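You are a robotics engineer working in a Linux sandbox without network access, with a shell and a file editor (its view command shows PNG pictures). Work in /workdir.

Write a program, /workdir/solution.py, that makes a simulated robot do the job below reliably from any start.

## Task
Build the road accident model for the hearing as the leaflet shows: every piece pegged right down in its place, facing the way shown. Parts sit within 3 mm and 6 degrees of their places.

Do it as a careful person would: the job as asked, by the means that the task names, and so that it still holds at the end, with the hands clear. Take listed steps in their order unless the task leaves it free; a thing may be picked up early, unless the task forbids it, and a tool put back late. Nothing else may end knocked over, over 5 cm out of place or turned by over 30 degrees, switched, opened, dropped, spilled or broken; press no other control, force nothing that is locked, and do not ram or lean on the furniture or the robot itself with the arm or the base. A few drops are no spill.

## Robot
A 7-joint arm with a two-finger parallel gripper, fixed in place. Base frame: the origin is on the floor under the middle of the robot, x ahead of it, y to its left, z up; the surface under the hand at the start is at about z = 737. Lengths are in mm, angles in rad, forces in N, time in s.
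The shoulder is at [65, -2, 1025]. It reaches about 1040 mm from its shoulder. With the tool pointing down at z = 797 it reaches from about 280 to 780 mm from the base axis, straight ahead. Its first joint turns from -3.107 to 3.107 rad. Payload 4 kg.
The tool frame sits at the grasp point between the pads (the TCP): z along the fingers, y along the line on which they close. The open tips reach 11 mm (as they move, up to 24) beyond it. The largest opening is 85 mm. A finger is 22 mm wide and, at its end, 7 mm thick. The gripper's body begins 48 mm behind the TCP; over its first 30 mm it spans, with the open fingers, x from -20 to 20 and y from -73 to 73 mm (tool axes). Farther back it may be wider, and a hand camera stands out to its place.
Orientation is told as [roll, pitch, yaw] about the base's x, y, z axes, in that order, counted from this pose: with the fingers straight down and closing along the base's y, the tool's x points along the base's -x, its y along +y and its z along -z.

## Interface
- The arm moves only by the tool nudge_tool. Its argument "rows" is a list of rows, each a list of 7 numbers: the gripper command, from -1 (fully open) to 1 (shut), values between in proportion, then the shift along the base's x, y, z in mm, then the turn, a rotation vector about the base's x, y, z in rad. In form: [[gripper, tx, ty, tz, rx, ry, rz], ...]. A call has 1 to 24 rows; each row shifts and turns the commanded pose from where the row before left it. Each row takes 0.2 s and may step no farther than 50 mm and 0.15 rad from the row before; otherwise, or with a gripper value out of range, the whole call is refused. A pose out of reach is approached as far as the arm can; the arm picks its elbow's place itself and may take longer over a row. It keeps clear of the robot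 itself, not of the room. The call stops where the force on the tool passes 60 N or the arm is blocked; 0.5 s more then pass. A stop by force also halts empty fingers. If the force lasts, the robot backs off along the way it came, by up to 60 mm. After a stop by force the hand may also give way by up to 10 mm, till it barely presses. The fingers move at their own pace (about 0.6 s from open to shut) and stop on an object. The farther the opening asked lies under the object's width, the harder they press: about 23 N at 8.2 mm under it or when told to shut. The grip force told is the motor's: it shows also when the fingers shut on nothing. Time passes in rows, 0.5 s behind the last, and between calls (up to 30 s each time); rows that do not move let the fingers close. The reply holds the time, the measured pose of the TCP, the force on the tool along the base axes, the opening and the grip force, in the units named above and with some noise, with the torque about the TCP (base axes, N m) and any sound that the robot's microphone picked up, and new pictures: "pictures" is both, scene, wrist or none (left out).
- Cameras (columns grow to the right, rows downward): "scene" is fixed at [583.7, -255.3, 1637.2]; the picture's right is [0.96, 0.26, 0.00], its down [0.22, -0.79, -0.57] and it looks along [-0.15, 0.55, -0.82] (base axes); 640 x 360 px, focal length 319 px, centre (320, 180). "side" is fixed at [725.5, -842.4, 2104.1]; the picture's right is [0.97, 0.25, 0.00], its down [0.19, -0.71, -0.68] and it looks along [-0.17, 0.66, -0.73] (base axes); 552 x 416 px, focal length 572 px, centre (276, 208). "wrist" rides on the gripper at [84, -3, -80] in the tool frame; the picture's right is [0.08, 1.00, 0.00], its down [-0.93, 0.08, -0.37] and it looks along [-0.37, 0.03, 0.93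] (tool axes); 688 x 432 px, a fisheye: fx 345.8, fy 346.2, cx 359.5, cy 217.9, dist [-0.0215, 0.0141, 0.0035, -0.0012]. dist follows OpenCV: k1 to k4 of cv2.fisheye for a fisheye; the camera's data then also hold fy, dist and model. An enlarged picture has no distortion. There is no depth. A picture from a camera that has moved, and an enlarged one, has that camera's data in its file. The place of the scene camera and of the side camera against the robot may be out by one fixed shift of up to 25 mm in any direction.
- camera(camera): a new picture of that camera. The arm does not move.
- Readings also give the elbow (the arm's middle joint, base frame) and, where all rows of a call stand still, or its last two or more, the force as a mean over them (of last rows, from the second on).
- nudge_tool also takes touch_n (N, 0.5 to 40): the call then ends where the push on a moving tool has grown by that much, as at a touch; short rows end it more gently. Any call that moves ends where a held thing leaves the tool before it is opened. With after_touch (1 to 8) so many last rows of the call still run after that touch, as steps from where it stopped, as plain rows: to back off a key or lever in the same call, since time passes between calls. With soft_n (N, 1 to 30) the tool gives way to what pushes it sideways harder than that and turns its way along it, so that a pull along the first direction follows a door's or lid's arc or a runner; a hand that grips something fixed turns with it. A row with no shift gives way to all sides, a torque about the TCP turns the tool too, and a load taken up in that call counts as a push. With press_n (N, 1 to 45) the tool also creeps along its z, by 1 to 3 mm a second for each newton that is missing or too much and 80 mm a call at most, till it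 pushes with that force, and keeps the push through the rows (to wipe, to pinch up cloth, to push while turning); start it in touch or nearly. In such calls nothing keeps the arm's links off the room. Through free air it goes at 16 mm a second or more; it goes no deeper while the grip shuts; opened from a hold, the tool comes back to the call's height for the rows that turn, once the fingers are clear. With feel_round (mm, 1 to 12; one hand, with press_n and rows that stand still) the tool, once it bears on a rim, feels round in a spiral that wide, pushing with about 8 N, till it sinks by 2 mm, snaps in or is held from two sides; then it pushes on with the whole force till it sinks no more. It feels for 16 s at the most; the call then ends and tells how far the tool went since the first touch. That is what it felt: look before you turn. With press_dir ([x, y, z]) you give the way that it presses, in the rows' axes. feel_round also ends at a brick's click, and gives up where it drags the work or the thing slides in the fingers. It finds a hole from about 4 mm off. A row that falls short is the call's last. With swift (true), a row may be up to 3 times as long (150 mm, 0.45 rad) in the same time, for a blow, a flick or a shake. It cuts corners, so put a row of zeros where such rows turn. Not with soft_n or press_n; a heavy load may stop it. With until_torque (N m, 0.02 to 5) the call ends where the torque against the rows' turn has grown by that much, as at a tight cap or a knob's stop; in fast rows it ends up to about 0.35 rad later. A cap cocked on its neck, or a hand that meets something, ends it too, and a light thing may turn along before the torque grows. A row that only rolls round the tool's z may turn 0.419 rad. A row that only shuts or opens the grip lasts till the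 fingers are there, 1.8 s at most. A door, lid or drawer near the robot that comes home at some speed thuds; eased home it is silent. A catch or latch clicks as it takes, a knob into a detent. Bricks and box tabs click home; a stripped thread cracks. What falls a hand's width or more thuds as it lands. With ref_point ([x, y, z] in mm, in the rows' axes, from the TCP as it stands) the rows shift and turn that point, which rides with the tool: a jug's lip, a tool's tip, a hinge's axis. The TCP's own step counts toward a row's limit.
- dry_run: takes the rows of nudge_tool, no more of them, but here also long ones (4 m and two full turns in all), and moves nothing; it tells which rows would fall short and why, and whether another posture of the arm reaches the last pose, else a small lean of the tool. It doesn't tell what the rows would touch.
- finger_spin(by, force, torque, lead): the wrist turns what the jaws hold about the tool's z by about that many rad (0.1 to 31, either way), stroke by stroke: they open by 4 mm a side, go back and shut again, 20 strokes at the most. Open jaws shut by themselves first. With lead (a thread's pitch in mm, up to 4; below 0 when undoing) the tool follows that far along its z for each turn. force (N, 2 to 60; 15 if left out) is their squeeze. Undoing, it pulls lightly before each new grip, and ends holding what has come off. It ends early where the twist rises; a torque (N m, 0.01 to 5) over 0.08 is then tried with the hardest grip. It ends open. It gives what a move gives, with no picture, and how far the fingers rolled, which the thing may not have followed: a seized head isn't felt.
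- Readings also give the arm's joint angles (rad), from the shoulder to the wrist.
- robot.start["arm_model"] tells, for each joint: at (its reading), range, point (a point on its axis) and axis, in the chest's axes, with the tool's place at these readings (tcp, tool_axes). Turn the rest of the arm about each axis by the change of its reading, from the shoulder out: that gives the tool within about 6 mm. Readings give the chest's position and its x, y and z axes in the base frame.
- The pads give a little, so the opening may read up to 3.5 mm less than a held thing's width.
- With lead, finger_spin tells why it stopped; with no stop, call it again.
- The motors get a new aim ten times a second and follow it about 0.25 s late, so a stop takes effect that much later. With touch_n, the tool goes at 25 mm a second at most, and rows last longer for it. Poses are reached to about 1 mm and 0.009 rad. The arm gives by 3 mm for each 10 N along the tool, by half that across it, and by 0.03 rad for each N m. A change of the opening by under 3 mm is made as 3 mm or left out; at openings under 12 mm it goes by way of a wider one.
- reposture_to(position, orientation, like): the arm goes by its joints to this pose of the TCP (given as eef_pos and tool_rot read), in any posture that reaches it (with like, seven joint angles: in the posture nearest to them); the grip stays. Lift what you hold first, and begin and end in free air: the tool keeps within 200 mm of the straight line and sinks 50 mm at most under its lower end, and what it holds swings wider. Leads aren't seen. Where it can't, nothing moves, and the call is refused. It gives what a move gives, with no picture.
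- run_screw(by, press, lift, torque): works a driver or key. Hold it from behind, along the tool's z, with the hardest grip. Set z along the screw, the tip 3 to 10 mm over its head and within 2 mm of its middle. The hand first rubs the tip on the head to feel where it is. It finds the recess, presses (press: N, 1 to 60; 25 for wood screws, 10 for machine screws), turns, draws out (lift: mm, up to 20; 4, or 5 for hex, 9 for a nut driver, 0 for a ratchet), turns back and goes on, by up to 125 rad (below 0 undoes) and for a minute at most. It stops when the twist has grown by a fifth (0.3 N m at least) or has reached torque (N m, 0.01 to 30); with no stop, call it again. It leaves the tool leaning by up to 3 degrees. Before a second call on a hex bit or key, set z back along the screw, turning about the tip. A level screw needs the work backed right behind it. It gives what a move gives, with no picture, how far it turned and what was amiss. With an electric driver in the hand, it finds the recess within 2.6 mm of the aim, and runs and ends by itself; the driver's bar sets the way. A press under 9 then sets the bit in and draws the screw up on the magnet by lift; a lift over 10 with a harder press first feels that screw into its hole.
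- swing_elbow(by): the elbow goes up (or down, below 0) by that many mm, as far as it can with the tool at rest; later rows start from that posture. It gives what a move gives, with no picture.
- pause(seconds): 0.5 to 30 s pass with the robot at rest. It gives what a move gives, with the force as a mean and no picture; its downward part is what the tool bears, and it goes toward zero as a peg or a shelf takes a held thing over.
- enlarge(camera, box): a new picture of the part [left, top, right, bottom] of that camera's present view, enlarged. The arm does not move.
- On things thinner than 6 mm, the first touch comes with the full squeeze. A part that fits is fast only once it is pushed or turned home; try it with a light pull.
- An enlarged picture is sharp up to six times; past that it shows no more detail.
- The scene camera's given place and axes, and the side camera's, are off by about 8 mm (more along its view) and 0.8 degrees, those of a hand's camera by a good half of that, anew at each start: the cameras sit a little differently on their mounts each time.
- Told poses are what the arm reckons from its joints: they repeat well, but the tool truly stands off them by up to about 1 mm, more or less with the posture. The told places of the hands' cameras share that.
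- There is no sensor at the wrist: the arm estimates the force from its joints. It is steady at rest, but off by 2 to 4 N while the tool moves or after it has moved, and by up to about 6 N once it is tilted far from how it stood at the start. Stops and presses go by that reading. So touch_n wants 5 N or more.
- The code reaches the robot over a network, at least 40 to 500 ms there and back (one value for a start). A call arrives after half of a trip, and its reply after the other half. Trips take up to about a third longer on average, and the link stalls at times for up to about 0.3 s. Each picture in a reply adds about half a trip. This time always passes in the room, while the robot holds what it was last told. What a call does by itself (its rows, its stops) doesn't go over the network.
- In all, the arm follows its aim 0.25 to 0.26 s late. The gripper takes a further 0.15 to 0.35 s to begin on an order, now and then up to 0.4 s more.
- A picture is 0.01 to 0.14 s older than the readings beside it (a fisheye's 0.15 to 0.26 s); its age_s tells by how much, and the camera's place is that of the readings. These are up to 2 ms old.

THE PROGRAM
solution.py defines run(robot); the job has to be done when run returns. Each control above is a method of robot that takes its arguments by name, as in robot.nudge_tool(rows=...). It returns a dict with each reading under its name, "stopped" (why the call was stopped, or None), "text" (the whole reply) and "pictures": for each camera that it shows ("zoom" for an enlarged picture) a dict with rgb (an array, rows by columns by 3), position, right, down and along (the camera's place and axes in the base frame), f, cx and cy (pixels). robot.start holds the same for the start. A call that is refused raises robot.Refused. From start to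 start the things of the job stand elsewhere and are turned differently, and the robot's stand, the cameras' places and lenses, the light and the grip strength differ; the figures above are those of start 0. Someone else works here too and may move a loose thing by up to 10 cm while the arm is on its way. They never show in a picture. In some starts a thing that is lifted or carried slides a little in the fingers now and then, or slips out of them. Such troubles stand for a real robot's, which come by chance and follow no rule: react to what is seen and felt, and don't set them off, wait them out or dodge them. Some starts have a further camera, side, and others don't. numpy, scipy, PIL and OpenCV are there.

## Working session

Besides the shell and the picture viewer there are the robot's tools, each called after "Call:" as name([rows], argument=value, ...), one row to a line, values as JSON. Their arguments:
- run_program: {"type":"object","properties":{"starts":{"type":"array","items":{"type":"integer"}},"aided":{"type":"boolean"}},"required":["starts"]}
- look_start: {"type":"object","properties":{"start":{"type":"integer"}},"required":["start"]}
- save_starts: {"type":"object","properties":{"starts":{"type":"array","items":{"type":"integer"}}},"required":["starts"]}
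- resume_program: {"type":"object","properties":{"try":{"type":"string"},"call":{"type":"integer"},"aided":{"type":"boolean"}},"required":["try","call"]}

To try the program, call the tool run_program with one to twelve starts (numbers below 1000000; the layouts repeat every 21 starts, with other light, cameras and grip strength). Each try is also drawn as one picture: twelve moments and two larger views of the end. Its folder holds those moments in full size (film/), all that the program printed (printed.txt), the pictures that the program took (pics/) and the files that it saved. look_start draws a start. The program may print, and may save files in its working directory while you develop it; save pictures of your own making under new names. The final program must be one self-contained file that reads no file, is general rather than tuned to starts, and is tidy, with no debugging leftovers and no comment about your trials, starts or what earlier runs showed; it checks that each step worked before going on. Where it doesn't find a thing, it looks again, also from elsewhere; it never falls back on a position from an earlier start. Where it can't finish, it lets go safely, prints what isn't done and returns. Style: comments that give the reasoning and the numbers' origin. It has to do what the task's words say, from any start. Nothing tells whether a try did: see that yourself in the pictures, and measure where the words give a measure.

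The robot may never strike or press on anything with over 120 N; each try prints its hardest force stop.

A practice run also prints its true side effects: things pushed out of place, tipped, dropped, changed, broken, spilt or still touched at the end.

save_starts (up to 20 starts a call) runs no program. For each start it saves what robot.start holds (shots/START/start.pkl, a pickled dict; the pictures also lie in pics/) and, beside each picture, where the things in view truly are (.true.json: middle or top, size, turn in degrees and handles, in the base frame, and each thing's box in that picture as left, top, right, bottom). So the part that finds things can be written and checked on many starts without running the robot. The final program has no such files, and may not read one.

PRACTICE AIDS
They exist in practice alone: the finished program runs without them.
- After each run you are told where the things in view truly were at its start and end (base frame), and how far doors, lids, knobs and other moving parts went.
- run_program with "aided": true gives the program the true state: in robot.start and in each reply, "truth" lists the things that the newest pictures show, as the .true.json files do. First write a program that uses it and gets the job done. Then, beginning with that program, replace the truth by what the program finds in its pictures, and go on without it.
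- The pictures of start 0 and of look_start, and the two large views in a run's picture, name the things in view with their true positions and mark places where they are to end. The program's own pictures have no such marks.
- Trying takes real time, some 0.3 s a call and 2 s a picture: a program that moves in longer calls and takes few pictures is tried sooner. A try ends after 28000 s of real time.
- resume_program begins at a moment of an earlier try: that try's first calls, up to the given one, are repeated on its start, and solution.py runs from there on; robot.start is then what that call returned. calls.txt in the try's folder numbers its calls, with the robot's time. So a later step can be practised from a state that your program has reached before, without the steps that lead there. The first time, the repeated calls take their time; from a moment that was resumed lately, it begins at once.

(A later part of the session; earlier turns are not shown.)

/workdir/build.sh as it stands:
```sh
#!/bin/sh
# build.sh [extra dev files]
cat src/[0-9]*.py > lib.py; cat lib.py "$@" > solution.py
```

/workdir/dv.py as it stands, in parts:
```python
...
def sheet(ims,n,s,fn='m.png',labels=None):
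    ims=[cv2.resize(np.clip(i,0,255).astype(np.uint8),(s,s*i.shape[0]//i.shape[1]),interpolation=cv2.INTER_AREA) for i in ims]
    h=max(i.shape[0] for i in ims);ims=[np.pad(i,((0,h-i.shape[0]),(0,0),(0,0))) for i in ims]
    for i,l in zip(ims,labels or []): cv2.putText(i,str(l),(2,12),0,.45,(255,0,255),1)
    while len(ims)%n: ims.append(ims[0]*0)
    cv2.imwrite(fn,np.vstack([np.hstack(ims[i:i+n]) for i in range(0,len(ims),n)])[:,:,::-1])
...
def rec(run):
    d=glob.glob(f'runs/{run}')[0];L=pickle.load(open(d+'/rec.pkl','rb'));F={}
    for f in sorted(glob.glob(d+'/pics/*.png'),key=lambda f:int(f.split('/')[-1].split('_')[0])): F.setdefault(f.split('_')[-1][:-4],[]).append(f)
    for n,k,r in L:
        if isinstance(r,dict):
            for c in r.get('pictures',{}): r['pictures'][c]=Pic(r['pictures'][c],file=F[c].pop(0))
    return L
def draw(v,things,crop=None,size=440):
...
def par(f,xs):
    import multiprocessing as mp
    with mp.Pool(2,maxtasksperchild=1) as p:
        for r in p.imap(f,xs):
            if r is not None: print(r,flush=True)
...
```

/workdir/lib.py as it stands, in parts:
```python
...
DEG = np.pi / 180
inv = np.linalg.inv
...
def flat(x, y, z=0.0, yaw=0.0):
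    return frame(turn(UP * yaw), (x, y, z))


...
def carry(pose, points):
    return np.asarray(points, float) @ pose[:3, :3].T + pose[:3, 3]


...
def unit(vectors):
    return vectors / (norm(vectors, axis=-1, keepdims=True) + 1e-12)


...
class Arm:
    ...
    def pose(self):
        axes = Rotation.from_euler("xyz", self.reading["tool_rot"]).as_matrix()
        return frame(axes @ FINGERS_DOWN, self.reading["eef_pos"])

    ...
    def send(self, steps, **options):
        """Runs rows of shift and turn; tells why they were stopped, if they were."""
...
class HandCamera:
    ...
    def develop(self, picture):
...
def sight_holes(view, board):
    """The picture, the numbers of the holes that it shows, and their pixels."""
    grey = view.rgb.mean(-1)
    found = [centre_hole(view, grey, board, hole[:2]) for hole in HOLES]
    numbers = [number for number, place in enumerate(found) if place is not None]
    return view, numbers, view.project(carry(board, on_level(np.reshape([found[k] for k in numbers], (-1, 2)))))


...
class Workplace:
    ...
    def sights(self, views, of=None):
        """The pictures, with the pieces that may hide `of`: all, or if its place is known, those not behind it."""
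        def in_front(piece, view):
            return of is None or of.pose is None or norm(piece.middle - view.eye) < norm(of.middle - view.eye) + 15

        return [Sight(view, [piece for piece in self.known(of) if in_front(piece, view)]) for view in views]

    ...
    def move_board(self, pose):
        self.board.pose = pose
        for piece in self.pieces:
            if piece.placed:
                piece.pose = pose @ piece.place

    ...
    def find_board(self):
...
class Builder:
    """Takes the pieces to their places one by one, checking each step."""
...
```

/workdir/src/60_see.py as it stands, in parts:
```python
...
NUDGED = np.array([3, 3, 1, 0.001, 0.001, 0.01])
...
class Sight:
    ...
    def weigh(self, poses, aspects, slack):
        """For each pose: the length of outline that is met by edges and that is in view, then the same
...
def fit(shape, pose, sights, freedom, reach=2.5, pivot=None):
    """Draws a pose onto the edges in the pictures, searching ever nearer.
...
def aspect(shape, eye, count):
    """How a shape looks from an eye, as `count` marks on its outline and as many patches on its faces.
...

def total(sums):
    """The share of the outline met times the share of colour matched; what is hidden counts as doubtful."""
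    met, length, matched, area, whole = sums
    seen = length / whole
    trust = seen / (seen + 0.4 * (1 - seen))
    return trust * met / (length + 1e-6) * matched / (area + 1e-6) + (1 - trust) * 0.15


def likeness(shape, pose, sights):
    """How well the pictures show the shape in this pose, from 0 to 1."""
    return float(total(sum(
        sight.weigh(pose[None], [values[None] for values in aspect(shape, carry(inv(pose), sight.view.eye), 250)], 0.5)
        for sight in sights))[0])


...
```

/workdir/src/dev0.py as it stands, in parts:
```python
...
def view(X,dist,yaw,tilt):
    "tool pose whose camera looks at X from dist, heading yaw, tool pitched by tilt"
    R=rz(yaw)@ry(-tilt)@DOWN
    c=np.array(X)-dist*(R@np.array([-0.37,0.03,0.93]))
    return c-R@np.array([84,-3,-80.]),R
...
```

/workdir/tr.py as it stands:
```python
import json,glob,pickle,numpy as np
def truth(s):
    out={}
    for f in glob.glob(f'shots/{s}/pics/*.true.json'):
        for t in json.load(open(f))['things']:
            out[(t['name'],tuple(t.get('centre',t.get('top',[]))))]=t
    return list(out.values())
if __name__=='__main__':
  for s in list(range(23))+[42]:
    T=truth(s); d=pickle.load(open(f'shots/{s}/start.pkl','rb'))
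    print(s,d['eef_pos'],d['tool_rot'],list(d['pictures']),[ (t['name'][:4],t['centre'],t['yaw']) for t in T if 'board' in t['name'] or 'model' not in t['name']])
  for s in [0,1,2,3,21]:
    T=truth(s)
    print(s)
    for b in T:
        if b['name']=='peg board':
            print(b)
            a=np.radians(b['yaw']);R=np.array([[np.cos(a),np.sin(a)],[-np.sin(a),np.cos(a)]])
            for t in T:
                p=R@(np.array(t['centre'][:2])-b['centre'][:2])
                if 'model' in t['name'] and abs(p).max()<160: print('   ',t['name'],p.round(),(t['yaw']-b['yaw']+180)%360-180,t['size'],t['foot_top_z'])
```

```bash
cd /workdir && ls runs; cat runs/011_start19/trace.txt | cut -c1-170; cat runs/011_start19/printed.txt | head -20
```

```text
003_start6
004_start3
005_start0
005_start1
005_start1007
005_start2
005_start4
005_start5
006_start3
007_start3
008_start6
009_start0
009_start1
009_start10
009_start11
009_start12
009_start13
009_start14
009_start15
009_start2
009_start7
009_start8
009_start9
010_start14
011_start19
011_start2
011_start6
011_start9
13 calibrate True [482. 329. 760.] yaw -51 up [0. 0. 1.]
29 survey ['[482. 329. 760.] yaw -51 ', '[768.  82. 760.] yaw 123 ', '[304. 579. 759.] yaw 133 '] missing []
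29 plan_pick == blue car w34 lean 0>0 skew 0 to [24. 36.] pegged True
32 confirm True 0.94 [237. 475. 759.] yaw -48 u
35 confirm True 0.93 [236. 475. 759.] yaw -48 u
37 grip 34.0 F[ 1.3  0.8 -0.1]
41 look_in_hand 0.84/0.50 slid [ 0.1 -0.1 -0.3] 0.4 at [-0.5 -0.2 62.5][0.4 0.3 0.4]
43 look_in_hand 0.83/0.40 slid [ 0.1  0.  -0.1] 0.0 at [ 0.4 -0.5 27.2][-0.1  0.4  0.4]
45 look_in_hand 0.83/0.35 slid [-0. -0.  0.] -0.0 at [ 0.6  0.6 15.2][-0.2 -0.2 -0.1]
48 look_in_hand 0.83/0.30 slid [ 0.   0.  -0.1] 0.0 at [-0.1 -0.  -0.5][-0.  -0.  -0.1]
51 confirm True 0.83 [-0.6 -0.1  0.2][-0.1  0.1 -0.1]
51 plan_pick == red car w34 lean 0>0 skew 0 to [-15. -44.] pegged True
54 confirm True 0.83 [651.  42. 759.] yaw -57 u
57 confirm True 0.90 [651.  42. 760.] yaw -57 u
59 grip 34.0 F[1.9 1.8 2.3]
62 send stopped in row 5: the held thing left the tool; the commanded pose is  z827.5 o0.0 []
78 examine red car 0.71 [610. 130. 773.] yaw 146 up [ 0.08 -0.01 -1.  ]
78 hunt True at [576. 137. 808.]
78 !! plan_pick there is no way to turn it upright
79 !! plan_pick there is no way to turn it upright
80 !! plan_pick there is no way to turn it upright
81 !! plan_pick there is no way to turn it upright
82 !! plan_pick there is no way to turn it upright
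83 !! plan_pick there is no way to turn it upright
84 !! plan_pick there is no way to turn it upright
85 !! plan_pick there is no way to turn it upright
86 !! plan_pick there is no way to turn it upright
87 plan_pick == yellow car w34 lean 0>0 skew 0 to [135.  12.] pegged True
89 confirm True 0.88 [718.  85. 759.] yaw -57 u
92 confirm True 0.92 [717.  86. 759.] yaw -57 u
94 grip 34.0 F[-0.9 -0.1  2.4]
99 look_in_hand 0.83/0.43 slid [ 0.3 -0.  -0.2] 0.0 at [ 1.3 -0.5 52.8][-0.4  0.1 -0.3]
101 look_in_hand 0.80/0.38 slid [-0.   0.1 -0.2] -0.3 at [ 0.1 -1.  27.8][0.  0.6 0.1]
103 look_in_hand 0.81/0.32 slid [0.1 0.  0. ] 0.3 at [-0.6 -0.5 14.8][-0.3 -0.4  0.1]
106 look_in_hand 0.81/0.29 slid [-0.2 -0.   0.1] -0.2 at [-0.5  0.   0.1][ 0.2 -0.1  0.1]
109 confirm True 0.84 [-0.2 -0.1 -0.4][-0.  -0.   0.1]
109 plan_pick == van w38 lean 0>0 skew 0 to [-130.   16.] pegged True
112 confirm True 0.87 [295. 529. 759.] yaw 133 u
115 confirm True 0.80 [295. 530. 759.] yaw 133 u
117 grip 38.0 F[0.6 0.  1.1]
121 look_in_hand 0.73/0.46 slid [ 1.3 -0.1 -1.3] 1.5 at [ 1.1  0.3 34.4][-0.3 -1.4 -0.3]
123 look_in_hand 0.76/0.45 slid [-0.5  0.1  0.6] -0.7 at [ 0.2  0.1 27.7][ 0.5  0.6 -0.6]
125 look_in_hand 0.83/0.41 slid [ 0.3 -0.  -0.4] 0.3 at [ 0.1  0.9 16.3][-0.1 -0.2  0.2]
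127 send stopped in row 6: the force on the tool changed by as much as was aske z799.5 o38.0 ['touch_n']
128 send stopped in row 3: it sank and bears again, or is held from two sides;  z789.4 o38.0 ['press_n', 'feel_round', 'press_dir']
129 look_in_hand 0.78/0.38 slid [-0.5 -0.   0.5] -0.3 at [1.  0.4 0.4][ 0.1 -0.4  0.1]
132 confirm True 0.79 [-0.2  0.3 -0.8][ 0.  -0.2 -0.2]
132 plan_pick == hedge w16 lean 0>0 skew 0 to [-76. 100.] pegged True
136 confirm True 0.98 [353. 584. 759.] yaw 133 u
139 confirm True 0.97 [353. 584. 760.] yaw 133 u
141 grip 15.8 F[0.2 1.  1.7]
145 look_in_hand 0.65/0.53 slid [-0.5  0.  -0.1] -1.8 at [ 0.4  0.3 48.9][  2.8   0.2 179.7]
147 look_in_hand 0.67/0.48 slid [0.2 0.  0.3] 0.9 at [-0.1  0.3 28. ][   1.     0.2 -179.9]
149 look_in_hand 0.68/0.46 slid [ 0.2 -0.  -0.2] 0.5 at [ 0.3  0.3 15.5][   0.9   -0.1 -179.9]
151 send stopped in row 8: the force on the tool changed by as much as was aske z793.3 o15.8 ['touch_n']
152 look_in_hand 0.68/0.39 slid [-0.2  0.   0.1] -0.5 at [0.1 0.3 0.3][  -0.1   -0.2 -179.9]
155 confirm True 0.94 [ 0.2  0.5 -0.3][   0.     0.1 -179.8]
155 plan_pick == shop w51 lean 12>12 skew 0 to [146. 105.] pegged True
158 confirm True 0.93 [412. 640. 759.] yaw -46 u
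161 confirm True 0.95 [411. 639. 759.] yaw -46 u
163 grip 50.8 F[-0.1 -0.4  1.1]
167 look_in_hand 0.86/0.33 slid [ 0.4  0.  -0.1] -0.4 at [-0.6  0.4 68.4][ 0.2 -0.6  0.1]
183 look_in_hand 0.84/0.31 slid [0.1 0.  0. ] 0.1 at [ 0.3 -0.2 29.4][-0.1  0.1  0.2]
185 look_in_hand 0.84/0.30 slid [ 0. -0. -0.] 0.1 at [ 0.4 -0.  14.7][-0.  -0.2  0.2]
187 send stopped in row 8: the force on the tool changed by as much as was aske z809.1 o50.8 ['touch_n']
188 look_in_hand 0.85/0.30 slid [ 0.1 -0.1  0. ] 0.1 at [-0.2 -0.1 -0.2][-0.  -0.   0.2]
191 confirm True 0.91 [ 0.5  0.6 -0.3][0.1 0.  0.1]
191 plan_pick == house w49.6 lean 26>24 skew 10 to [-145.  102.] pegged True
194 confirm True 0.95 [852. 173. 758.] yaw 123 u
197 confirm True 0.92 [852. 172. 759.] yaw 123 u
199 grip 50.5 F[2.  1.7 1.9]
204 look_in_hand 0.47/0.39 slid [-4.2 -1.2  2.9] -5.0 at [-4.6  2.3 87.3][0.8 4.9 0.1]
206 look_in_hand 0.50/0.29 slid [ 0.7 -0.5  0.1] 0.6 at [ 1.   0.3 27.5][ 0.3 -0.6 -0.3]
208 look_in_hand 0.52/0.29 slid [-0.1 -0.3  0.3] 0.3 at [-0.5  0.5 15.2][-0.1 -0.6 -0.5]
210 send stopped in row 6: the force on the tool changed by as much as was aske z824.5 o49.5 ['touch_n']
211 send stopped in row 3: it sank and bears again, or is held from two sides;  z816.0 o49.5 ['press_n', 'feel_round', 'press_dir']
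212 look_in_hand 0.55/0.26 slid [ 0.4 -0.2 -0.3] -0.0 at [-1.3 -3.4  0.5][-0.  -0.1  0.1]
215 confirm True 0.85 [-1.3  0.1 -1.3][-0.1  0.   0.1]
215 plan_pick == traffic light w14.0 lean 12>12 skew 0 to [-52.  55.] pegged True
218 confirm True 0.88 [218. 583. 759.] yaw -104 
221 confirm True 0.91 [217. 583. 759.] yaw -103 
223 grip 13.9 F[2.  0.  2.1]
227 look_in_hand 0.79/0.37 slid [-0.4 -0.1 -0.4] -0.3 at [ 0.3 -0.8 78. ][-0.3 -0.  -0.2]
239 look_in_hand 0.80/0.31 slid [ 0.1  0.2 -0.2] -0.1 at [-0.2 -0.2 29.1][-0.4 -0.  -0.4]
241 look_in_hand 0.78/0.31 slid [-0.1  0.   0.2] 0.1 at [-0.6 -0.2 14.3][0.2 0.2 0.1]
244 look_in_hand 0.79/0.30 slid [-0.1 -0.   0.1] -0.0 at [-0.1  0.5 -0.4][0.1 0.1 0.1]
247 confirm True 0.90 [-0.2  0.4 -0.2][ 0.  -0.  -0.9]
247 plan_pick == traffic light w14.0 lean 0>0 skew 0 to [83. 55.] pegged True
251 confirm True 0.89 [750.  -3. 759.] yaw 135 u
254 confirm True 0.91 [750.  -3. 759.] yaw 135 u
256 grip 13.9 F[1.2 1.  0.9]
260 look_in_hand 0.80/0.42 slid [-0.3  0.2 -0.1] -0.0 at [ 0.5 -1.4 63.5][-0.1 -0.3 -0.3]
262 look_in_hand 0.79/0.31 slid [-0.1 -0.  -0.1] -0.2 at [ 0.2 -1.  27.5][-0.4  0.2  0.2]
264 look_in_hand 0.78/0.33 slid [ 0.1 -0.1  0.1] 0.2 at [-0.5  0.3 15.8][0.2 0.5 0.2]
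266 send stopped in row 9: the force on the tool changed by as much as was aske z832.9 o13.9 ['touch_n']
267 look_in_hand 0.79/0.30 slid [-0.1 -0.   0.1] 0.1 at [ 0.2 -0.  -0.1][0.2 0.5 0.2]
270 confirm True 0.90 [ 0.2  0.3 -0.4][-0.1  0.  -0.6]
270 plan_pick == street lamp w12.0 lean 0>0 skew 0 to [-54. -92.] pegged True
274 confirm True 0.95 [275. 638. 760.] yaw -47 u
277 confirm True 0.94 [275. 638. 760.] yaw -47 u
279 grip 11.9 F[1.7 0.9 1.7]
284 look_in_hand 0.75/0.46 slid [-0.2  0.  -0. ] -0.1 at [-1.2  1.8 32.2][0.  0.1 0.2]
286 look_in_hand 0.71/0.47 slid [ 0.  -0.  -0.1] -0.0 at [ 0.6 -0.4 28.4][0.1 0.1 0.2]
288 look_in_hand 0.71/0.46 slid [0.1 0.  0.1] 0.1 at [-0.2  0.2 15.8][ 0.   0.1 -0.4]
291 look_in_hand 0.73/0.45 slid [-0.1 -0.   0. ] -0.0 at [-0.3  0.4 -0.7][ 0.1  0.1 -0.4]
294 confirm True 0.90 [-0.  -0.3  0.5][-0.1 -0.  -0.5]
294 plan_pick == bus shelter w66.0 lean 12>12 skew 0 to [-135. -114.] pegged True
296 confirm True 0.86 [783. 129. 759.] yaw 123 u
299 confirm True 0.88 [783. 129. 759.] yaw 123 u
301 grip 66.0 F[1.  0.6 4.3]
305 look_in_hand 0.78/0.55 slid [ 1.2 -0.2 -0.1] 1.6 at [ -0.9  -1.4 138.9][-1.4 -0.2 -0.1]
307 look_in_hand 0.78/0.41 slid [-0.5 -0.2  0.3] -0.3 at [ 0.6  0.3 27.7][-0.1  0.  -0.2]
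309 look_in_hand 0.78/0.38 slid [-0.4  0.4  0.2] -0.3 at [ 0.2  0.4 14.8][ 0.8 -0.1  0.4]
312 look_in_hand 0.79/0.37 slid [-0.1  0.2  0.2] 0.1 at [ 0.3  0.5 -1.1][0.5 0.3 0.5]
315 confirm True 0.74 [-0.9 -0.6  0.1][-0.   0.   0.7]
315 plan_pick == tree w40 lean 12>12 skew 0 to [ 108. -114.] pegged True
319 confirm True 0.95 [817.  41. 759.] yaw 121 u
322 confirm True 0.96 [817.  41. 759.] yaw 123 u
324 grip 39.6 F[1.4 0.6 2. ]
329 look_in_hand 0.75/0.54 slid [5.9 2.1 0.6] 1.6 at [-6.5 -0.6 52.5][  2.5   0.7 119.8]
331 look_in_hand 0.80/0.50 slid [ 0.5  0.1 -1. ] 0.1 at [-0.7 -1.1 28.1][  0.5   0.1 120.1]
333 look_in_hand 0.82/0.49 slid [ 0.   0.  -0.1] 0.0 at [-1.   0.7 15.5][  0.9  -0.1 120.2]
335 send stopped in row 9: the force on the tool changed by as much as was aske z827.1 o39.6 ['touch_n']
336 look_in_hand 0.82/0.47 slid [ 0.1  0.  -0.2] 0.1 at [ 0.1  0.  -0.3][  0.7  -0.5 120.1]
339 confirm True 0.86 [ 0.6  0.1 -1.1][  0.1   0.1 115.7]
339 plan_pick == tree w40 lean 12>12 skew 0 to [ 168. -114.] pegged True
343 confirm True 0.95 [334. 693. 759.] yaw 146 u
346 confirm True 0.96 [334. 693. 759.] yaw 147 u
348 grip 39.6 F[0.1 0.8 2. ]
352 look_in_hand 0.79/0.63 slid [-0.6 -0.1 -0.4] -1.4 at [ -2.2   0.7 112.8][  -1.6    1.  -150.1]
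354 look_in_hand 0.79/0.48 slid [-0.  -0.  -0.2] -0.0 at [ 0.7  0.1 27.7][  -0.5    0.2 -150. ]
356 look_in_hand 0.81/0.48 slid [-0.1 -0.   0.2] -0.1 at [-0.7 -0.3 14.2][   0.2   -0.2 -150. ]
359 look_in_hand 0.81/0.43 slid [-0.4  0.  -0.1] -0.6 at [ 0.2  0.5 -0.9][  -0.5    0.2 -150.1]
362 confirm True 0.88 [ 0.5  0.2 -0.7][   0.     0.1 -151.1]
369 inspect blu:0.5 red car:NO yel:0.7 van:0.8 hed:0.8 sho:0.8 hou:1.2 tra:0.7 tra:0.6 str:0.5 bus:0.9 tre:1.2 tre:1.0
369 !! plan_pick there is no way to turn it upright
370 !! plan_pick there is no way to turn it upright
371 !! plan_pick there is no way to turn it upright
372 !! plan_pick there is no way to turn it upright
373 !! plan_pick there is no way to turn it upright
374 !! plan_pick there is no way to turn it upright
375 !! plan_pick there is no way to turn it upright
376 !! plan_pick there is no way to turn it upright
377 !! plan_pick there is no way to turn it upright
378 !! plan_pick there is no way to turn it upright
391 examine bus shelter 0.81 [307. 361. 759.] yaw 130 up [0.02 0.02 1.  ]
391 inspect blu:0.6 red car:NO yel:0.7 van:0.7 hed:0.8 sho:0.8 hou:1.3 tra:0.7 tra:0.7 str:0.6 bus:1.7 tre:0.9 tre:1.1
red car: stopped in row 5: the held thing left the tool; the commanded pose is now the measured one
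red car: there is no way to turn it upright
red car: there is no way to turn it upright
red car: there is no way to turn it upright
red car: there is no way to turn it upright
red car: there is no way to turn it upright
red car: there is no way to turn it upright
red car: there is no way to turn it upright
red car: there is no way to turn it upright
red car: there is no way to turn it upright
red car: there is no way to turn it upright
red car: there is no way to turn it upright
red car: there is no way to turn it upright
red car: there is no way to turn it upright
red car: there is no way to turn it upright
red car: there is no way to turn it upright
red car: there is no way to turn it upright
red car: there is no way to turn it upright
red car: there is no way to turn it upright
red car: there is no way to turn it upright
```

```bash
cd /workdir && cat runs/011_start9/trace.txt | cut -c1-150 | sed -n 1,175p
```

```text
13 calibrate True [521. 397. 748.] yaw -27 up [ 0. -0.  1.]
29 survey ['[521. 397. 748.] yaw -27 ', '[745. 139. 748.] yaw 121 ', '[240. 553. 748.] yaw 149 '] missing []
29 plan_pick == blue car w34 lean 43>42 skew 10 to [135. -46.] pegged True
31 confirm True 0.81 [831. 229. 748.] yaw -59 u
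34 confirm True 0.91 [830. 228. 748.] yaw -59 u
36 grip 36.0 F[-2.8 -1.6  0.4]
40 look_in_hand 0.53/0.41 slid [ 0.1  0.3 -0.7] -1.4 at [114.4  78.9  73.6][-0.9  0.8 71.9]
42 look_in_hand 0.53/0.36 slid [-0.2  0.8 -0. ] -0.5 at [112.9  80.3  28.2][-0.5  0.4 71.2]
44 look_in_hand 0.54/0.35 slid [ 0.2  0.5 -0.4] -0.1 at [112.9  80.   15.3][ 0.1 -0.2 71.5]
46 send stopped in row 6: the force on the tool changed by as much as was aske z784.5 o35.7 ['touch_n']
47 send stopped in row 3: it sank and bears again, or is held from two sides;  z782.0 o35.7 ['press_n', 'feel_round', 'press_dir']
48 look_in_hand 0.62/0.36 slid [ 3.1  0.  -1.8] 7.8 at [113.7  78.    8.4][ 5.5 -7.1 69. ]
51 look_in_hand 0.64/0.38 slid [-0.1 -0.   0.1] -0.0 at [110.8  80.4  29.4][ 0.2 -0.3 71.8]
53 look_in_hand 0.65/0.39 slid [ 0.  -0.1 -0. ] -0.1 at [112.7  80.7  14.8][ 0.5  0.4 71.6]
55 send stopped in row 8: the force on the tool changed by as much as was aske z780.2 o35.1 ['touch_n']
57 look_in_hand 0.84/0.38 slid [-0.1 -1.3 -1. ] 0.2 at [115.4  78.5   0.5][ 0.5 -0.3 71.1]
60 confirm True 0.86 [620. 292. 747.] yaw -28 u
60 plan_pick == blue car w34 lean 0>0 skew 0 to [24. 36.] pegged True
64 confirm True 0.93 [620. 294. 747.] yaw -28 u
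67 confirm True 0.93 [620. 293. 747.] yaw -28 u
69 grip 33.9 F[0.2 0.8 0.5]
73 look_in_hand 0.82/0.33 slid [ 0.4 -0.  -0.2] 0.2 at [-1.1 -0.3 33.1][-0.2  0.3 -0.2]
81 send stopped in row 10: the held thing left the tool; the commanded pose is z1004.5 o0.0 []
97 examine blue car 0.90 [498. 373. 757.] yaw 145 up [-0.   -0.54  0.84]
97 hunt True at [532. 377. 987.]
97 plan_pick == blue car w34 lean 28>0 skew 4 to [24. 36.] pegged True
99 confirm True 0.91 [498. 372. 757.] yaw 145 u
102 confirm True 0.91 [498. 373. 757.] yaw 145 u
104 grip 34.5 F[-2.4 -1.8 -0.2]
108 look_in_hand 0.75/0.36 slid [ 0.3 -0.2 -0.3] -0.3 at [ 0.4 -1.3 38.2][-0.9 -0.5 -0.3]
114 send stopped in row 6: the held thing left the tool; the commanded pose is  z1004.5 o16.8 []
130 examine blue car 0.84 [478. 390. 757.] yaw -37 up [0.   0.01 1.  ]
130 hunt True at [481. 399. 982.]
130 plan_pick == blue car w34 lean 1>0 skew 0 to [24. 36.] pegged True
132 confirm True 0.92 [478. 390. 757.] yaw -37 u
135 confirm True 0.93 [478. 390. 757.] yaw -37 u
137 grip 33.9 F[-1.4 -0.6  0.5]
141 look_in_hand 0.81/0.32 slid [-0.2 -0.1 -0.4] 0.0 at [-0.4  0.4 33. ][-0.2 -0.1 -0.7]
147 send stopped in row 8: the held thing left the tool; the commanded pose is  z1004.2 o0.0 []
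163 examine blue car 0.88 [513. 366. 757.] yaw -45 up [0.   0.54 0.84]
163 hunt True at [487. 404. 986.]
163 plan_pick == blue car w34 lean 29>0 skew 4 to [24. 36.] pegged True
165 confirm True 0.88 [514. 366. 757.] yaw -45 u
168 confirm True 0.90 [514. 366. 757.] yaw -45 u
170 grip 34.5 F[0.4 0.  1.4]
174 look_in_hand 0.80/0.34 slid [ 1.2  0.2 -0.7] 0.9 at [-0.5  0.9 32.9][ 0.7  0.7 -0.2]
187 look_in_hand 0.79/0.32 slid [ 0.2  0.1 -0.2] 0.1 at [-0.8  0.2 28.1][0.9 0.2 0.2]
189 look_in_hand 0.80/0.28 slid [-0.   0.1 -0. ] -0.1 at [ 0.4  0.2 15. ][ 0.4  0.2 -0.2]
191 send stopped in row 5: the force on the tool changed by as much as was aske z788.8 o34.5 ['touch_n']
192 send stopped in row 3: it sank and bears again, or is held from two sides;  z778.5 o33.9 ['press_n', 'feel_round', 'press_dir']
193 look_in_hand 0.80/0.29 slid [-0.3 -0.2 -0.3] 0.0 at [-0.5 -0.8 -0.5][ 0.5 -0.   0.2]
196 confirm True 0.81 [-0.6 -0.   0.3][-0.1  0.1  0. ]
196 plan_pick == red car w34 lean 0>0 skew 0 to [-15. -44.] pegged True
199 confirm True 0.87 [326. 643. 747.] yaw -30 u
202 confirm True 0.87 [326. 643. 747.] yaw -30 u
204 grip 33.9 F[-1.2  0.5 -0.1]
208 look_in_hand 0.82/0.34 slid [ 0.3 -0.  -0.3] -0.5 at [ 0.5 -0.4 53. ][-0.1  0.6 -0.3]
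221 look_in_hand 0.82/0.21 slid [ 0.1  0.  -0. ] 0.0 at [-0.6  0.5 27.7][-0.1  0.1 -0.3]
223 look_in_hand 0.82/0.20 slid [-0. -0.  0.] -0.0 at [-0.7  0.3 15.3][-0.1  0.1 -0.3]
225 send stopped in row 8: the force on the tool changed by as much as was aske z776.0 o33.9 ['touch_n']
226 look_in_hand 0.80/0.19 slid [-0.2  0.   0. ] -0.3 at [ 0.3 -0.5 -0.4][-0.2  0.4 -0.1]
229 confirm True 0.87 [-0.   0.1 -0.5][ 0.   0.1 -0.2]
229 plan_pick == yellow car w34 lean 0>0 skew 0 to [135.  12.] pegged True
232 confirm True 0.83 [286. 573. 747.] yaw -31 u
235 confirm True 0.89 [287. 573. 748.] yaw -30 u
237 grip 33.9 F[ 0.2 -2.3 -0.3]
242 look_in_hand 0.81/0.45 slid [-0.3  0.   0.1] -0.9 at [-2.2  0.9 63.5][-0.   1.  -0.4]
244 look_in_hand 0.80/0.33 slid [ 0.2  0.  -0.1] 0.3 at [-0.6  0.5 29.3][ 0.  -0.1 -0.2]
246 look_in_hand 0.78/0.29 slid [-0.  0.  0.] -0.0 at [-0.1 -0.7 14.7][-0.  -0.1  0.4]
249 look_in_hand 0.78/0.29 slid [ 0.  -0.  -0.1] -0.1 at [-0.4 -0.4 -0.3][-0.2  0.2  0.4]
252 confirm True 0.83 [-0.2 -0.2  0.2][-0.   0.  -0.2]
252 plan_pick == van w38 lean 12>12 skew 0 to [-130.   16.] pegged True
256 confirm True 0.80 [762. 187. 748.] yaw -59 u
259 confirm True 0.80 [762. 186. 748.] yaw -59 u
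261 grip 38.1 F[-1.3  0.8  1.3]
266 look_in_hand 0.72/0.49 slid [0.4 0.2 1.3] 3.0 at [-1.8 -2.9 67.2][ 0.1 -2.9  0. ]
268 look_in_hand 0.74/0.42 slid [0.5 0.1 0.7] 0.8 at [ 0.9 -0.2 26.6][-0.  -0.8  0.2]
270 look_in_hand 0.71/0.41 slid [-0.4 -0.1 -0.9] -0.9 at [ 0.  -0.6 17.1][ 0.   0.8 -0.5]
272 send stopped in row 6: the force on the tool changed by as much as was aske z788.4 o38.1 ['touch_n']
273 send stopped in row 3: it sank and bears again, or is held from two sides;  z777.1 o38.1 ['press_n', 'feel_round', 'press_dir']
274 look_in_hand 0.71/0.39 slid [ 0.5 -0.1 -1.5] 1.1 at [ 1.  -0.   0.1][-0.4 -1.2 -0.4]
277 confirm True 0.78 [ 0.4  0.1 -1. ][ 0.  -0.1 -0.7]
277 plan_pick == hedge w16 lean 0>0 skew 0 to [-76. 100.] pegged True
280 confirm True 0.97 [694. 145. 748.] yaw 121 u
283 confirm True 0.97 [694. 145. 748.] yaw 121 u
285 grip 15.9 F[-1.8  0.5  0.1]
289 look_in_hand 0.75/0.56 slid [-0.3 -0.   6.7] 0.2 at [-0.1 -0.6 57.3][-0.2 -0.4 -0.4]
291 look_in_hand 0.77/0.45 slid [ 0.2 -0.1 -0.2] 0.5 at [ 1.4 -0.1 26.8][ 0.1 -0.4 -0.5]
293 look_in_hand 0.76/0.45 slid [-0.  -0.   0.1] -0.1 at [-0.6 -0.  15.3][ 0.2 -0.3 -0.1]
296 look_in_hand 0.77/0.39 slid [ 0.1 -0.  -0.1] -0.1 at [0.8 0.4 0.1][-0.   0.2 -0.2]
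299 confirm True 0.97 [ 0.3  0.3 -0.5][-0.   0.1  0.1]
299 plan_pick == shop w51 lean 24>24 skew 0 to [146. 105.] pegged True
302 confirm True 0.91 [626. 103. 748.] yaw 121 u
305 confirm True 0.96 [626. 103. 748.] yaw 121 u
307 grip 51.3 F[-2.4  2.7  0.9]
312 look_in_hand 0.80/0.32 slid [-0.9 -0.  -0.1] -1.4 at [-0.7  0.2 67.3][0.3 1.4 0. ]
325 look_in_hand 0.82/0.30 slid [1.9 0.  1.4] 2.6 at [ 2.5  0.  27. ][ 0.1 -2.6 -0.3]
327 look_in_hand 0.84/0.41 slid [ 0.   0.  -0.1] -0.0 at [ 1.6 -1.9 16.3][ 0.4 -0.3 -0.5]
330 look_in_hand 0.88/0.36 slid [-0.  -0.1 -0. ] 0.0 at [-0.6  0.5  0.3][ 0.4 -0.2 -0.5]
333 confirm True 0.93 [-0.6  0.  -0.8][-0.   0.  -0.6]
333 plan_pick == house w49.6 lean 0>0 skew 0 to [-145.  102.] pegged True
337 confirm True 0.96 [207. 435. 746.] yaw 150 u
340 confirm True 0.95 [207. 434. 746.] yaw 150 u
342 grip 49.5 F[-1.4 -0.3  1.1]
347 look_in_hand 0.85/0.33 slid [ 0.1 -0.  -0.6] -0.2 at [-0.3 -0.5 77.6][-0.1  0.5 -1. ]
370 look_in_hand 0.86/0.28 slid [ 0.2 -0.1 -0.1] 0.1 at [ 0.2  0.  28.1][ 0.2 -0.  -0.2]
372 look_in_hand 0.86/0.26 slid [-0.2 -0.3  0.2] -0.1 at [-0.1  0.8 14.9][0.4 0.1 0.4]
374 send stopped in row 7: the force on the tool changed by as much as was aske z812.1 o49.5 ['touch_n']
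375 send stopped in row 3: it sank and bears again, or is held from two sides;  z802.0 o49.5 ['press_n', 'feel_round', 'press_dir']
376 look_in_hand 0.82/0.28 slid [-0.   0.5 -0.6] -0.2 at [-2.4 -1.9 -1.3][-0.4  0.   0.4]
379 confirm True 0.87 [-0.9  0.3 -0.9][-0.   0.1  0.4]
379 plan_pick == traffic light w14.0 lean 0>0 skew 0 to [-52.  55.] pegged True
383 confirm True 0.95 [216. 637. 748.] yaw 121 u
386 confirm True 0.96 [216. 636. 748.] yaw 121 u
388 grip 14.1 F[-1.4  0.5  2.1]
391 send stopped in row 8: the held thing left the tool; the commanded pose is  z917.7 o0.0 []
407 examine traffic light 0.85 [333. 611. 755.] yaw -112 up [-0.   -1.   -0.03]
407 hunt True at [326. 570. 878.]
407 plan_pick == traffic light w14.0 lean 10>10 skew 0 to [-252.  120.] pegged False
410 confirm True 0.88 [332. 611. 755.] yaw -112 
413 confirm True 0.84 [332. 612. 755.] yaw -112 
415 grip 14.1 F[-1.  -1.4  1.9]
420 look_in_hand 0.84/0.65 slid [ 0.6 -0.8 -0.7] 0.3 at [-199.8   63.7   97. ][-55.5 -88.8  88. ]
437 examine traffic light 0.84 [350. 618. 755.] yaw 89 up [ 0.01 -1.   -0.03]
437 hunt True at [317. 616. 755.]
437 plan_pick == traffic light w14.0 lean 2>2 skew 0 to [-252.  120.] pegged False
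439 confirm True 0.89 [350. 618. 755.] yaw 89 up
442 confirm True 0.90 [350. 617. 755.] yaw 89 up
444 grip 14.1 F[-0.9  0.   0.2]
448 look_in_hand 0.90/0.79 slid [-0.3 -1.  -0.4] 0.1 at [-198.4   64.5   36.7][-55.4 -89.7  87.7]
465 examine traffic light 0.85 [350. 617. 755.] yaw 90 up [ 0.   -1.   -0.03]
465 hunt True at [317. 616. 755.]
465 plan_pick == traffic light w14.0 lean 2>2 skew 0 to [-252.  120.] pegged False
467 confirm True 0.90 [350. 618. 755.] yaw 90 up
470 confirm True 0.90 [349. 617. 755.] yaw 90 up
472 grip 14.1 F[-1.6 -0.4  0. ]
476 look_in_hand 0.90/0.79 slid [-0.1 -1.1 -0.6] -0.2 at [-200.    64.2   36.8][-55.5 -89.8  87. ]
493 examine traffic light 0.85 [349. 617. 755.] yaw 90 up [ 0.01 -1.   -0.03]
493 hunt True at [317. 616. 755.]
493 plan_pick == traffic light w14.0 lean 2>2 skew 0 to [-252.  120.] pegged False
495 confirm True 0.90 [350. 617. 755.] yaw 90 up
498 confirm True 0.90 [350. 616. 755.] yaw 90 up
500 grip 14.1 F[-0.6  0.5  1.9]
504 look_in_hand 0.90/0.81 slid [ 0.3 -1.1 -0.1] -0.3 at [-199.2   64.2   35.9][-55.8 -89.9  87.3]
521 examine traffic light 0.79 [349. 617. 756.] yaw 89 up [ 0.01 -1.   -0.03]
521 hunt True at [317. 616. 755.]
521 plan_pick == traffic light w14.0 lean 20>72 skew 0 to [115. -46.] pegged True
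523 confirm True 0.87 [349. 617. 755.] yaw 89 up
526 confirm True 0.91 [350. 617. 755.] yaw 89 up
528 grip 14.1 F[-2.5  1.4  1.2]
533 look_in_hand 0.69/0.27 slid [ 1.9 -0.7  4.9] 2.2 at [ 172.6 -100.9   62.8][   2.    -1.5 -119.4]
546 look_in_hand 0.72/0.32 slid [ 0.1 -0.1  0. ] 0.1 at [ 167.7 -100.5   28.9][   0.1   -0.  -120. ]
548 look_in_hand 0.69/0.36 slid [-0.1  0.   0. ] -0.0 at [ 166.1 -101.8   14. ][   0.1    0.1 -120.1]
551 look_in_hand 0.67/0.39 slid [ 0.1 -0.5  0.3] 0.3 at [ 167.3 -102.    -0.7][   0.9   -0.1 -120.3]
554 confirm True 0.78 [601. 302. 748.] yaw -143 
561 examine traffic light 0.87 [601. 303. 747.] yaw -149 up [-0. -0.  1.]
561 plan_pick == traffic light w14.0 lean 0>0 skew 0 to [-52.  55.] pegged True
564 confirm True 0.96 [601. 302. 747.] yaw -147 
567 confirm True 0.97 [601. 302. 747.] yaw -148 
569 grip 14.1 F[ 0.9 -1.5  1.9]
573 look_in_hand 0.76/0.35 slid [-0.1 -0.1 -0. ] 0.4 at [-0.1  0.7 67.1][ 0.7  0.1 -0.1]
585 look_in_hand 0.78/0.30 slid [-0.1  0.   0.1] -0.0 at [-0.1  0.3 27.3][-0.1 -0.  -0. ]
587 look_in_hand 0.78/0.29 slid [-0.   0.   0.1] 0.0 at [-0.1  1.2 15.8][ 0.7 -0.  -0.1]
589 send stopped in row 7: the force on the tool changed by as much as was aske z829.9 o14.1 ['touch_n']
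590 send stopped in row 3: it sank and bears again, or is held from two sides;  z819.7 o14.1 ['press_n', 'feel_round', 'press_dir']
591 look_in_hand 0.79/0.28 slid [-0.9 -0.1  0. ] -0.5 at [-1.3 -2.2 -0.9][ 0.1 -1.6  0.2]
594 confirm True 0.86 [-0.4 -0.2  0.1][ 0.  -0.1 -1. ]
594 plan_pick == traffic light w14.0 lean 24>24 skew 0 to [83. 55.] pegged True
597 confirm True 0.86 [828. 119. 749.] yaw -131 
600 confirm True 0.88 [828. 119. 748.] yaw -131 
602 grip 14.1 F[ 0.6 -0.6 -0.6]
607 look_in_hand 0.81/0.46 slid [-0.4  0.5  0.9] -0.0 at [ 1.8 -1.1 61.8][-0.   0.2  0.5]
609 look_in_hand 0.82/0.40 slid [0.  0.  0.1] 0.2 at [-0.2  0.9 27.5][-0.2  0.2  0.1]
611 look_in_hand 0.82/0.40 slid [0.  0.  0.1] 0.2 at [-0.7 -1.2 14.2][-0.  -0.1  0.2]
614 look_in_hand 0.80/0.28 slid [ 0.1 -0.  -0.1] -0.0 at [ 0.2  0.8 -0.6][ 0.  -0.1  0.1]
```

```bash
cd /workdir && cat > t7.py <<'E'
from dv import *
from tr import truth
ims=[]
for s in range(21):
    T=truth(s);b=[t for t in T if t['name']=='junction board'][0];B=flat(*b['centre'][:2],0,b['yaw']*DEG)
    print(s,b['centre'][:2],b['yaw'],[(t['name'][:12],carry(inv(B),[*t['centre'][:2],0])[:2].round().astype(int).tolist(),round((t['yaw']-b['yaw']+180)%360-180)) for t in T if 'model' not in t['name'] and t is not b])
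    if s in (0,3,5,8,9,12): ims.append(cv2.imread(glob.glob(f'shots/{s}/pics/*scene.png')[0])[:,:,::-1])
sheet(ims,2,640)
E
python t7.py
```

```text
0 [492.0, 319.0] -46.0 [('peg board', [-341, 18], 16)]
1 [500.0, 357.0] -33.0 [('peg board', [348, -104], -11)]
2 [519.0, 370.0] -68.0 [('peg board', [-329, -151], 41)]
3 [503.0, 358.0] -40.0 [('leaflet', [133, 274], -14)]
4 [515.0, 394.0] -37.0 []
5 [471.0, 406.0] -49.0 [('peg board', [-344, -61], 1)]
6 [509.0, 292.0] -50.0 [('peg board', [-346, 36], 160)]
7 [520.0, 372.0] -46.0 [('peg board', [330, -52], 0)]
8 [466.0, 362.0] -64.0 [('peg board', [-328, -125], -2)]
9 [521.0, 396.0] -26.0 [('peg board', [312, -133], 148)]
10 [519.0, 290.0] -53.0 [('peg board', [340, 23], -167)]
11 [536.0, 337.0] -45.0 [('peg board', [-341, -38], 8), ('leaflet', [-23, 309], -10)]
12 [469.0, 324.0] -60.0 [('peg board', [364, 120], 9)]
13 [558.0, 372.0] -39.0 [('peg board', [314, -146], -16)]
14 [439.0, 354.0] -55.0 [('peg board', [-363, -72], -15)]
15 [473.0, 382.0] -35.0 [('peg board', [-316, -12], -3)]
16 [565.0, 323.0] -55.0 [('peg board', [316, -15], 0)]
17 [507.0, 313.0] -54.0 [('peg board', [-379, -50], 8)]
18 [432.0, 357.0] -35.0 [('peg board', [-360, 61], -14)]
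19 [482.0, 329.0] -51.0 []
20 [490.0, 363.0] -47.0 [('peg board', [-316, -68], 3)]
```

View /workdir/m.png

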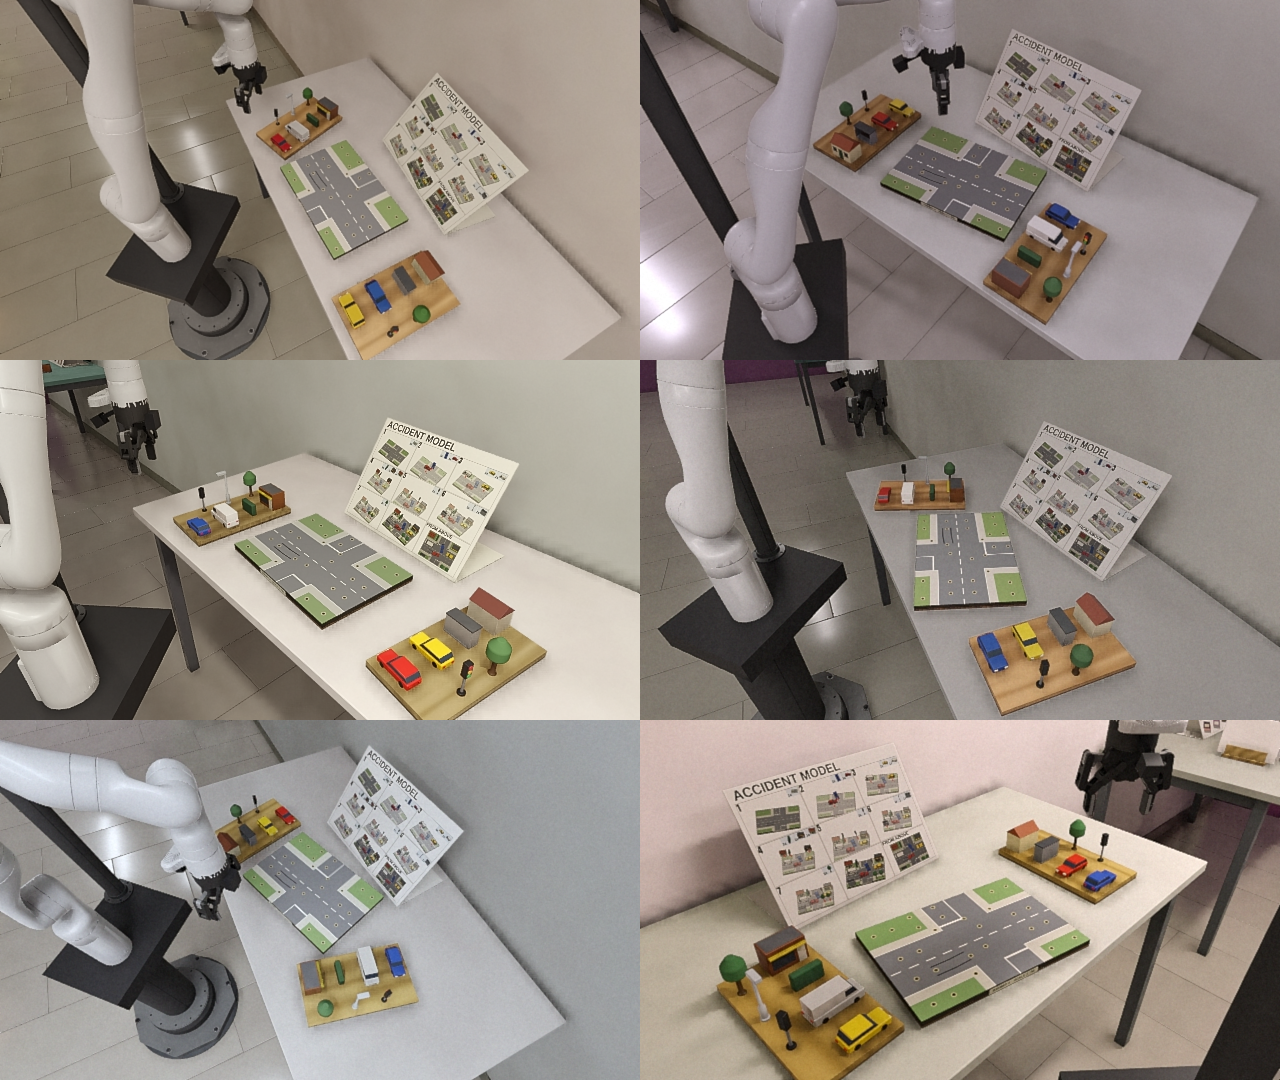

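```bash
cd /workdir && python - <<'E'
import re
p='src/60_see.py';s=open(p).read()
s=s.replace('''def total(sums):
    """The share of the outline met times the share of colour matched; what is hidden counts as doubtful."""
    met, length, matched, area, whole = sums
    seen = length / whole
    trust = seen / (seen + 0.4 * (1 - seen))''','''def total(sums, doubt=0.4):
    """The share of the outline met times the share of colour matched.

    What is hidden counts, with the weight `doubt`, as no better than chance (0.15)."""
    met, length, matched, area, whole = sums
    seen = length / whole
    trust = seen / (seen + doubt * (1 - seen))''')
s=s.replace('''def likeness(shape, pose, sights):
    """How well the pictures show the shape in this pose, from 0 to 1."""
    return float(total(sum(
        sight.weigh(pose[None], [values[None] for values in aspect(shape, carry(inv(pose), sight.view.eye), 250)], 0.5)
        for sight in sights))[0])''','''def likeness(shape, pose, sights, doubt=0.4, count=250):
    """How well the pictures show the shape in this pose, from 0 to 1."""
    sums = 0
    for sight in sights:
        seen = aspect(shape, carry(inv(pose), sight.view.eye), count)
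        sums = sums + sight.weigh(pose[None], [values[None] for values in seen], 0.5)
    return float(total(sums, doubt)[0])''')
open(p,'w').write(s)
E
./build.sh; cat > t8.py <<'E'
from dv import *
import types
class Done(Exception): pass
class Replay:
    def __init__(s,L): s.L=L; s.i=0; s.start=L[0][2]; s.Refused=Done
    def __getattr__(s,name):
        def call(**k):
            if name=='nudge_tool' and s.L[s.i+1][0]!=name: return s.last
            s.i+=1
            while s.L[s.i][0]!=name: s.i+=1
            while name=='nudge_tool' and s.L[s.i+1][0]==name: s.i+=1
            if name=='nudge_tool': s.last=s.L[s.i][2]
            return s.L[s.i][2]
        return call
def setup(run):
    L=rec(run);r=Replay(L);B=Builder(r);B.arm.go=lambda g,*a,**k:B.arm.send([np.zeros(6)]);B.workplace.find_board();return L,B
def view_at(L,B,i):
    j=i
    while L[j][0]!='nudge_tool': j-=1
    B.arm.reading=L[j][2];return B.camera.develop(L[i][2]['pictures']['zoom'])
def f(run):
    L,B=setup(run);W=B.workplace;out=[];dice=np.random.default_rng(0);cur=None;k=0
    for line in open(f'runs/{run}/trace.txt'):
        w=line.split();i=int(w[0])
        if '==' in w:
            while not line.split('== ')[1].startswith(W.pieces[k].name) and k<12: W.pieces[k].placed=True;k+=1
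            W.move_board(W.board.pose)
        if w[1]=='look_in_hand' and dice.random()<.6:
            v=view_at(L,B,i);S=W.sights([v]);P=fit(W.board.shape,W.board.pose,S,NUDGED);a=likeness(W.board.shape,P,S,.02,1000)
            if abs(carry(inv(P),v.tool[:3,3])[0])>200: continue
            Q=fit(W.board.shape,P@flat(*unit(dice.normal(size=2))*dice.uniform(10,40),0,dice.normal()*.03),S,NUDGED)
            out.append((a,likeness(W.board.shape,Q,S,.02,1000)))
    o=np.array(out);return f'{run} true {np.sort(o[:,0])[:6]} med {np.median(o[:,0]):.2f} false {np.sort(o[:,1])[-6:]}'
if __name__=='__main__': par(f,['011_start6','011_start9','011_start19','011_start2'])
E
time python t8.py
```

```text
011_start6 true [0.27 0.39 0.4  0.4  0.41 0.43] med 0.55 false [0.21 0.22 0.29 0.37 0.41 0.56]
011_start9 true [0.17 0.21 0.23 0.25 0.39 0.39] med 0.63 false [0.22 0.3  0.33 0.34 0.41 0.54]
011_start19 true [0.21539945 0.21649186 0.29255145 0.40456337 0.42999357 0.46800303] med 0.66 false [0.23065474 0.24352242 0.2726379  0.31837397 0.42551745 0.54591998]
011_start2 true [0.33503121 0.34147743 0.34333382 0.39812589 0.50356692 0.5140726 ] med 0.69 false [0.4500145  0.45074973 0.50125834 0.50955046 0.61292387 0.67293616]
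real	0m48.513s
user	1m25.076s
sys	0m1.160s
```

```bash
cd /workdir && python - <<'E'
s=open('t8.py').read()
s=s.replace("out.append((a,likeness(W.board.shape,Q,S,.02,1000)))","""out.append((len(sight_holes(v,P)[1]),len(sight_holes(v,Q)[1])))
            if out[-1][0]<2 or a<.3: ims.append(draw(v,[(W.board.shape,P)]));lab.append(f'{i} {a:.2f} {out[-1]}')""")
s=s.replace("out=[];","out=[];ims=[];lab=[];").replace("    o=np.array(out)","    if ims: sheet(ims[:8],4,330,f'm_{run}.png',lab)\n    o=np.array(out)")
open('t8.py','w').write(s)
E
time python t8.py; ls m_0*
```

```text
011_start6 true [0 1 1 1 1 2] med 2.50 false [0 0 0 0 0 0]
011_start9 true [0 0 0 0 0 0] med 2.00 false [0 0 0 0 0 0]
011_start19 true [0 1 1 1 1 1] med 3.00 false [0 0 0 0 0 0]
011_start2 true [0 0 0 1 1 2] med 3.00 false [0 0 0 0 0 2]
m_011_start19.png
m_011_start2.png
m_011_start6.png
m_011_start9.png
real	0m59.089s
user	1m37.791s
sys	0m1.470s
```

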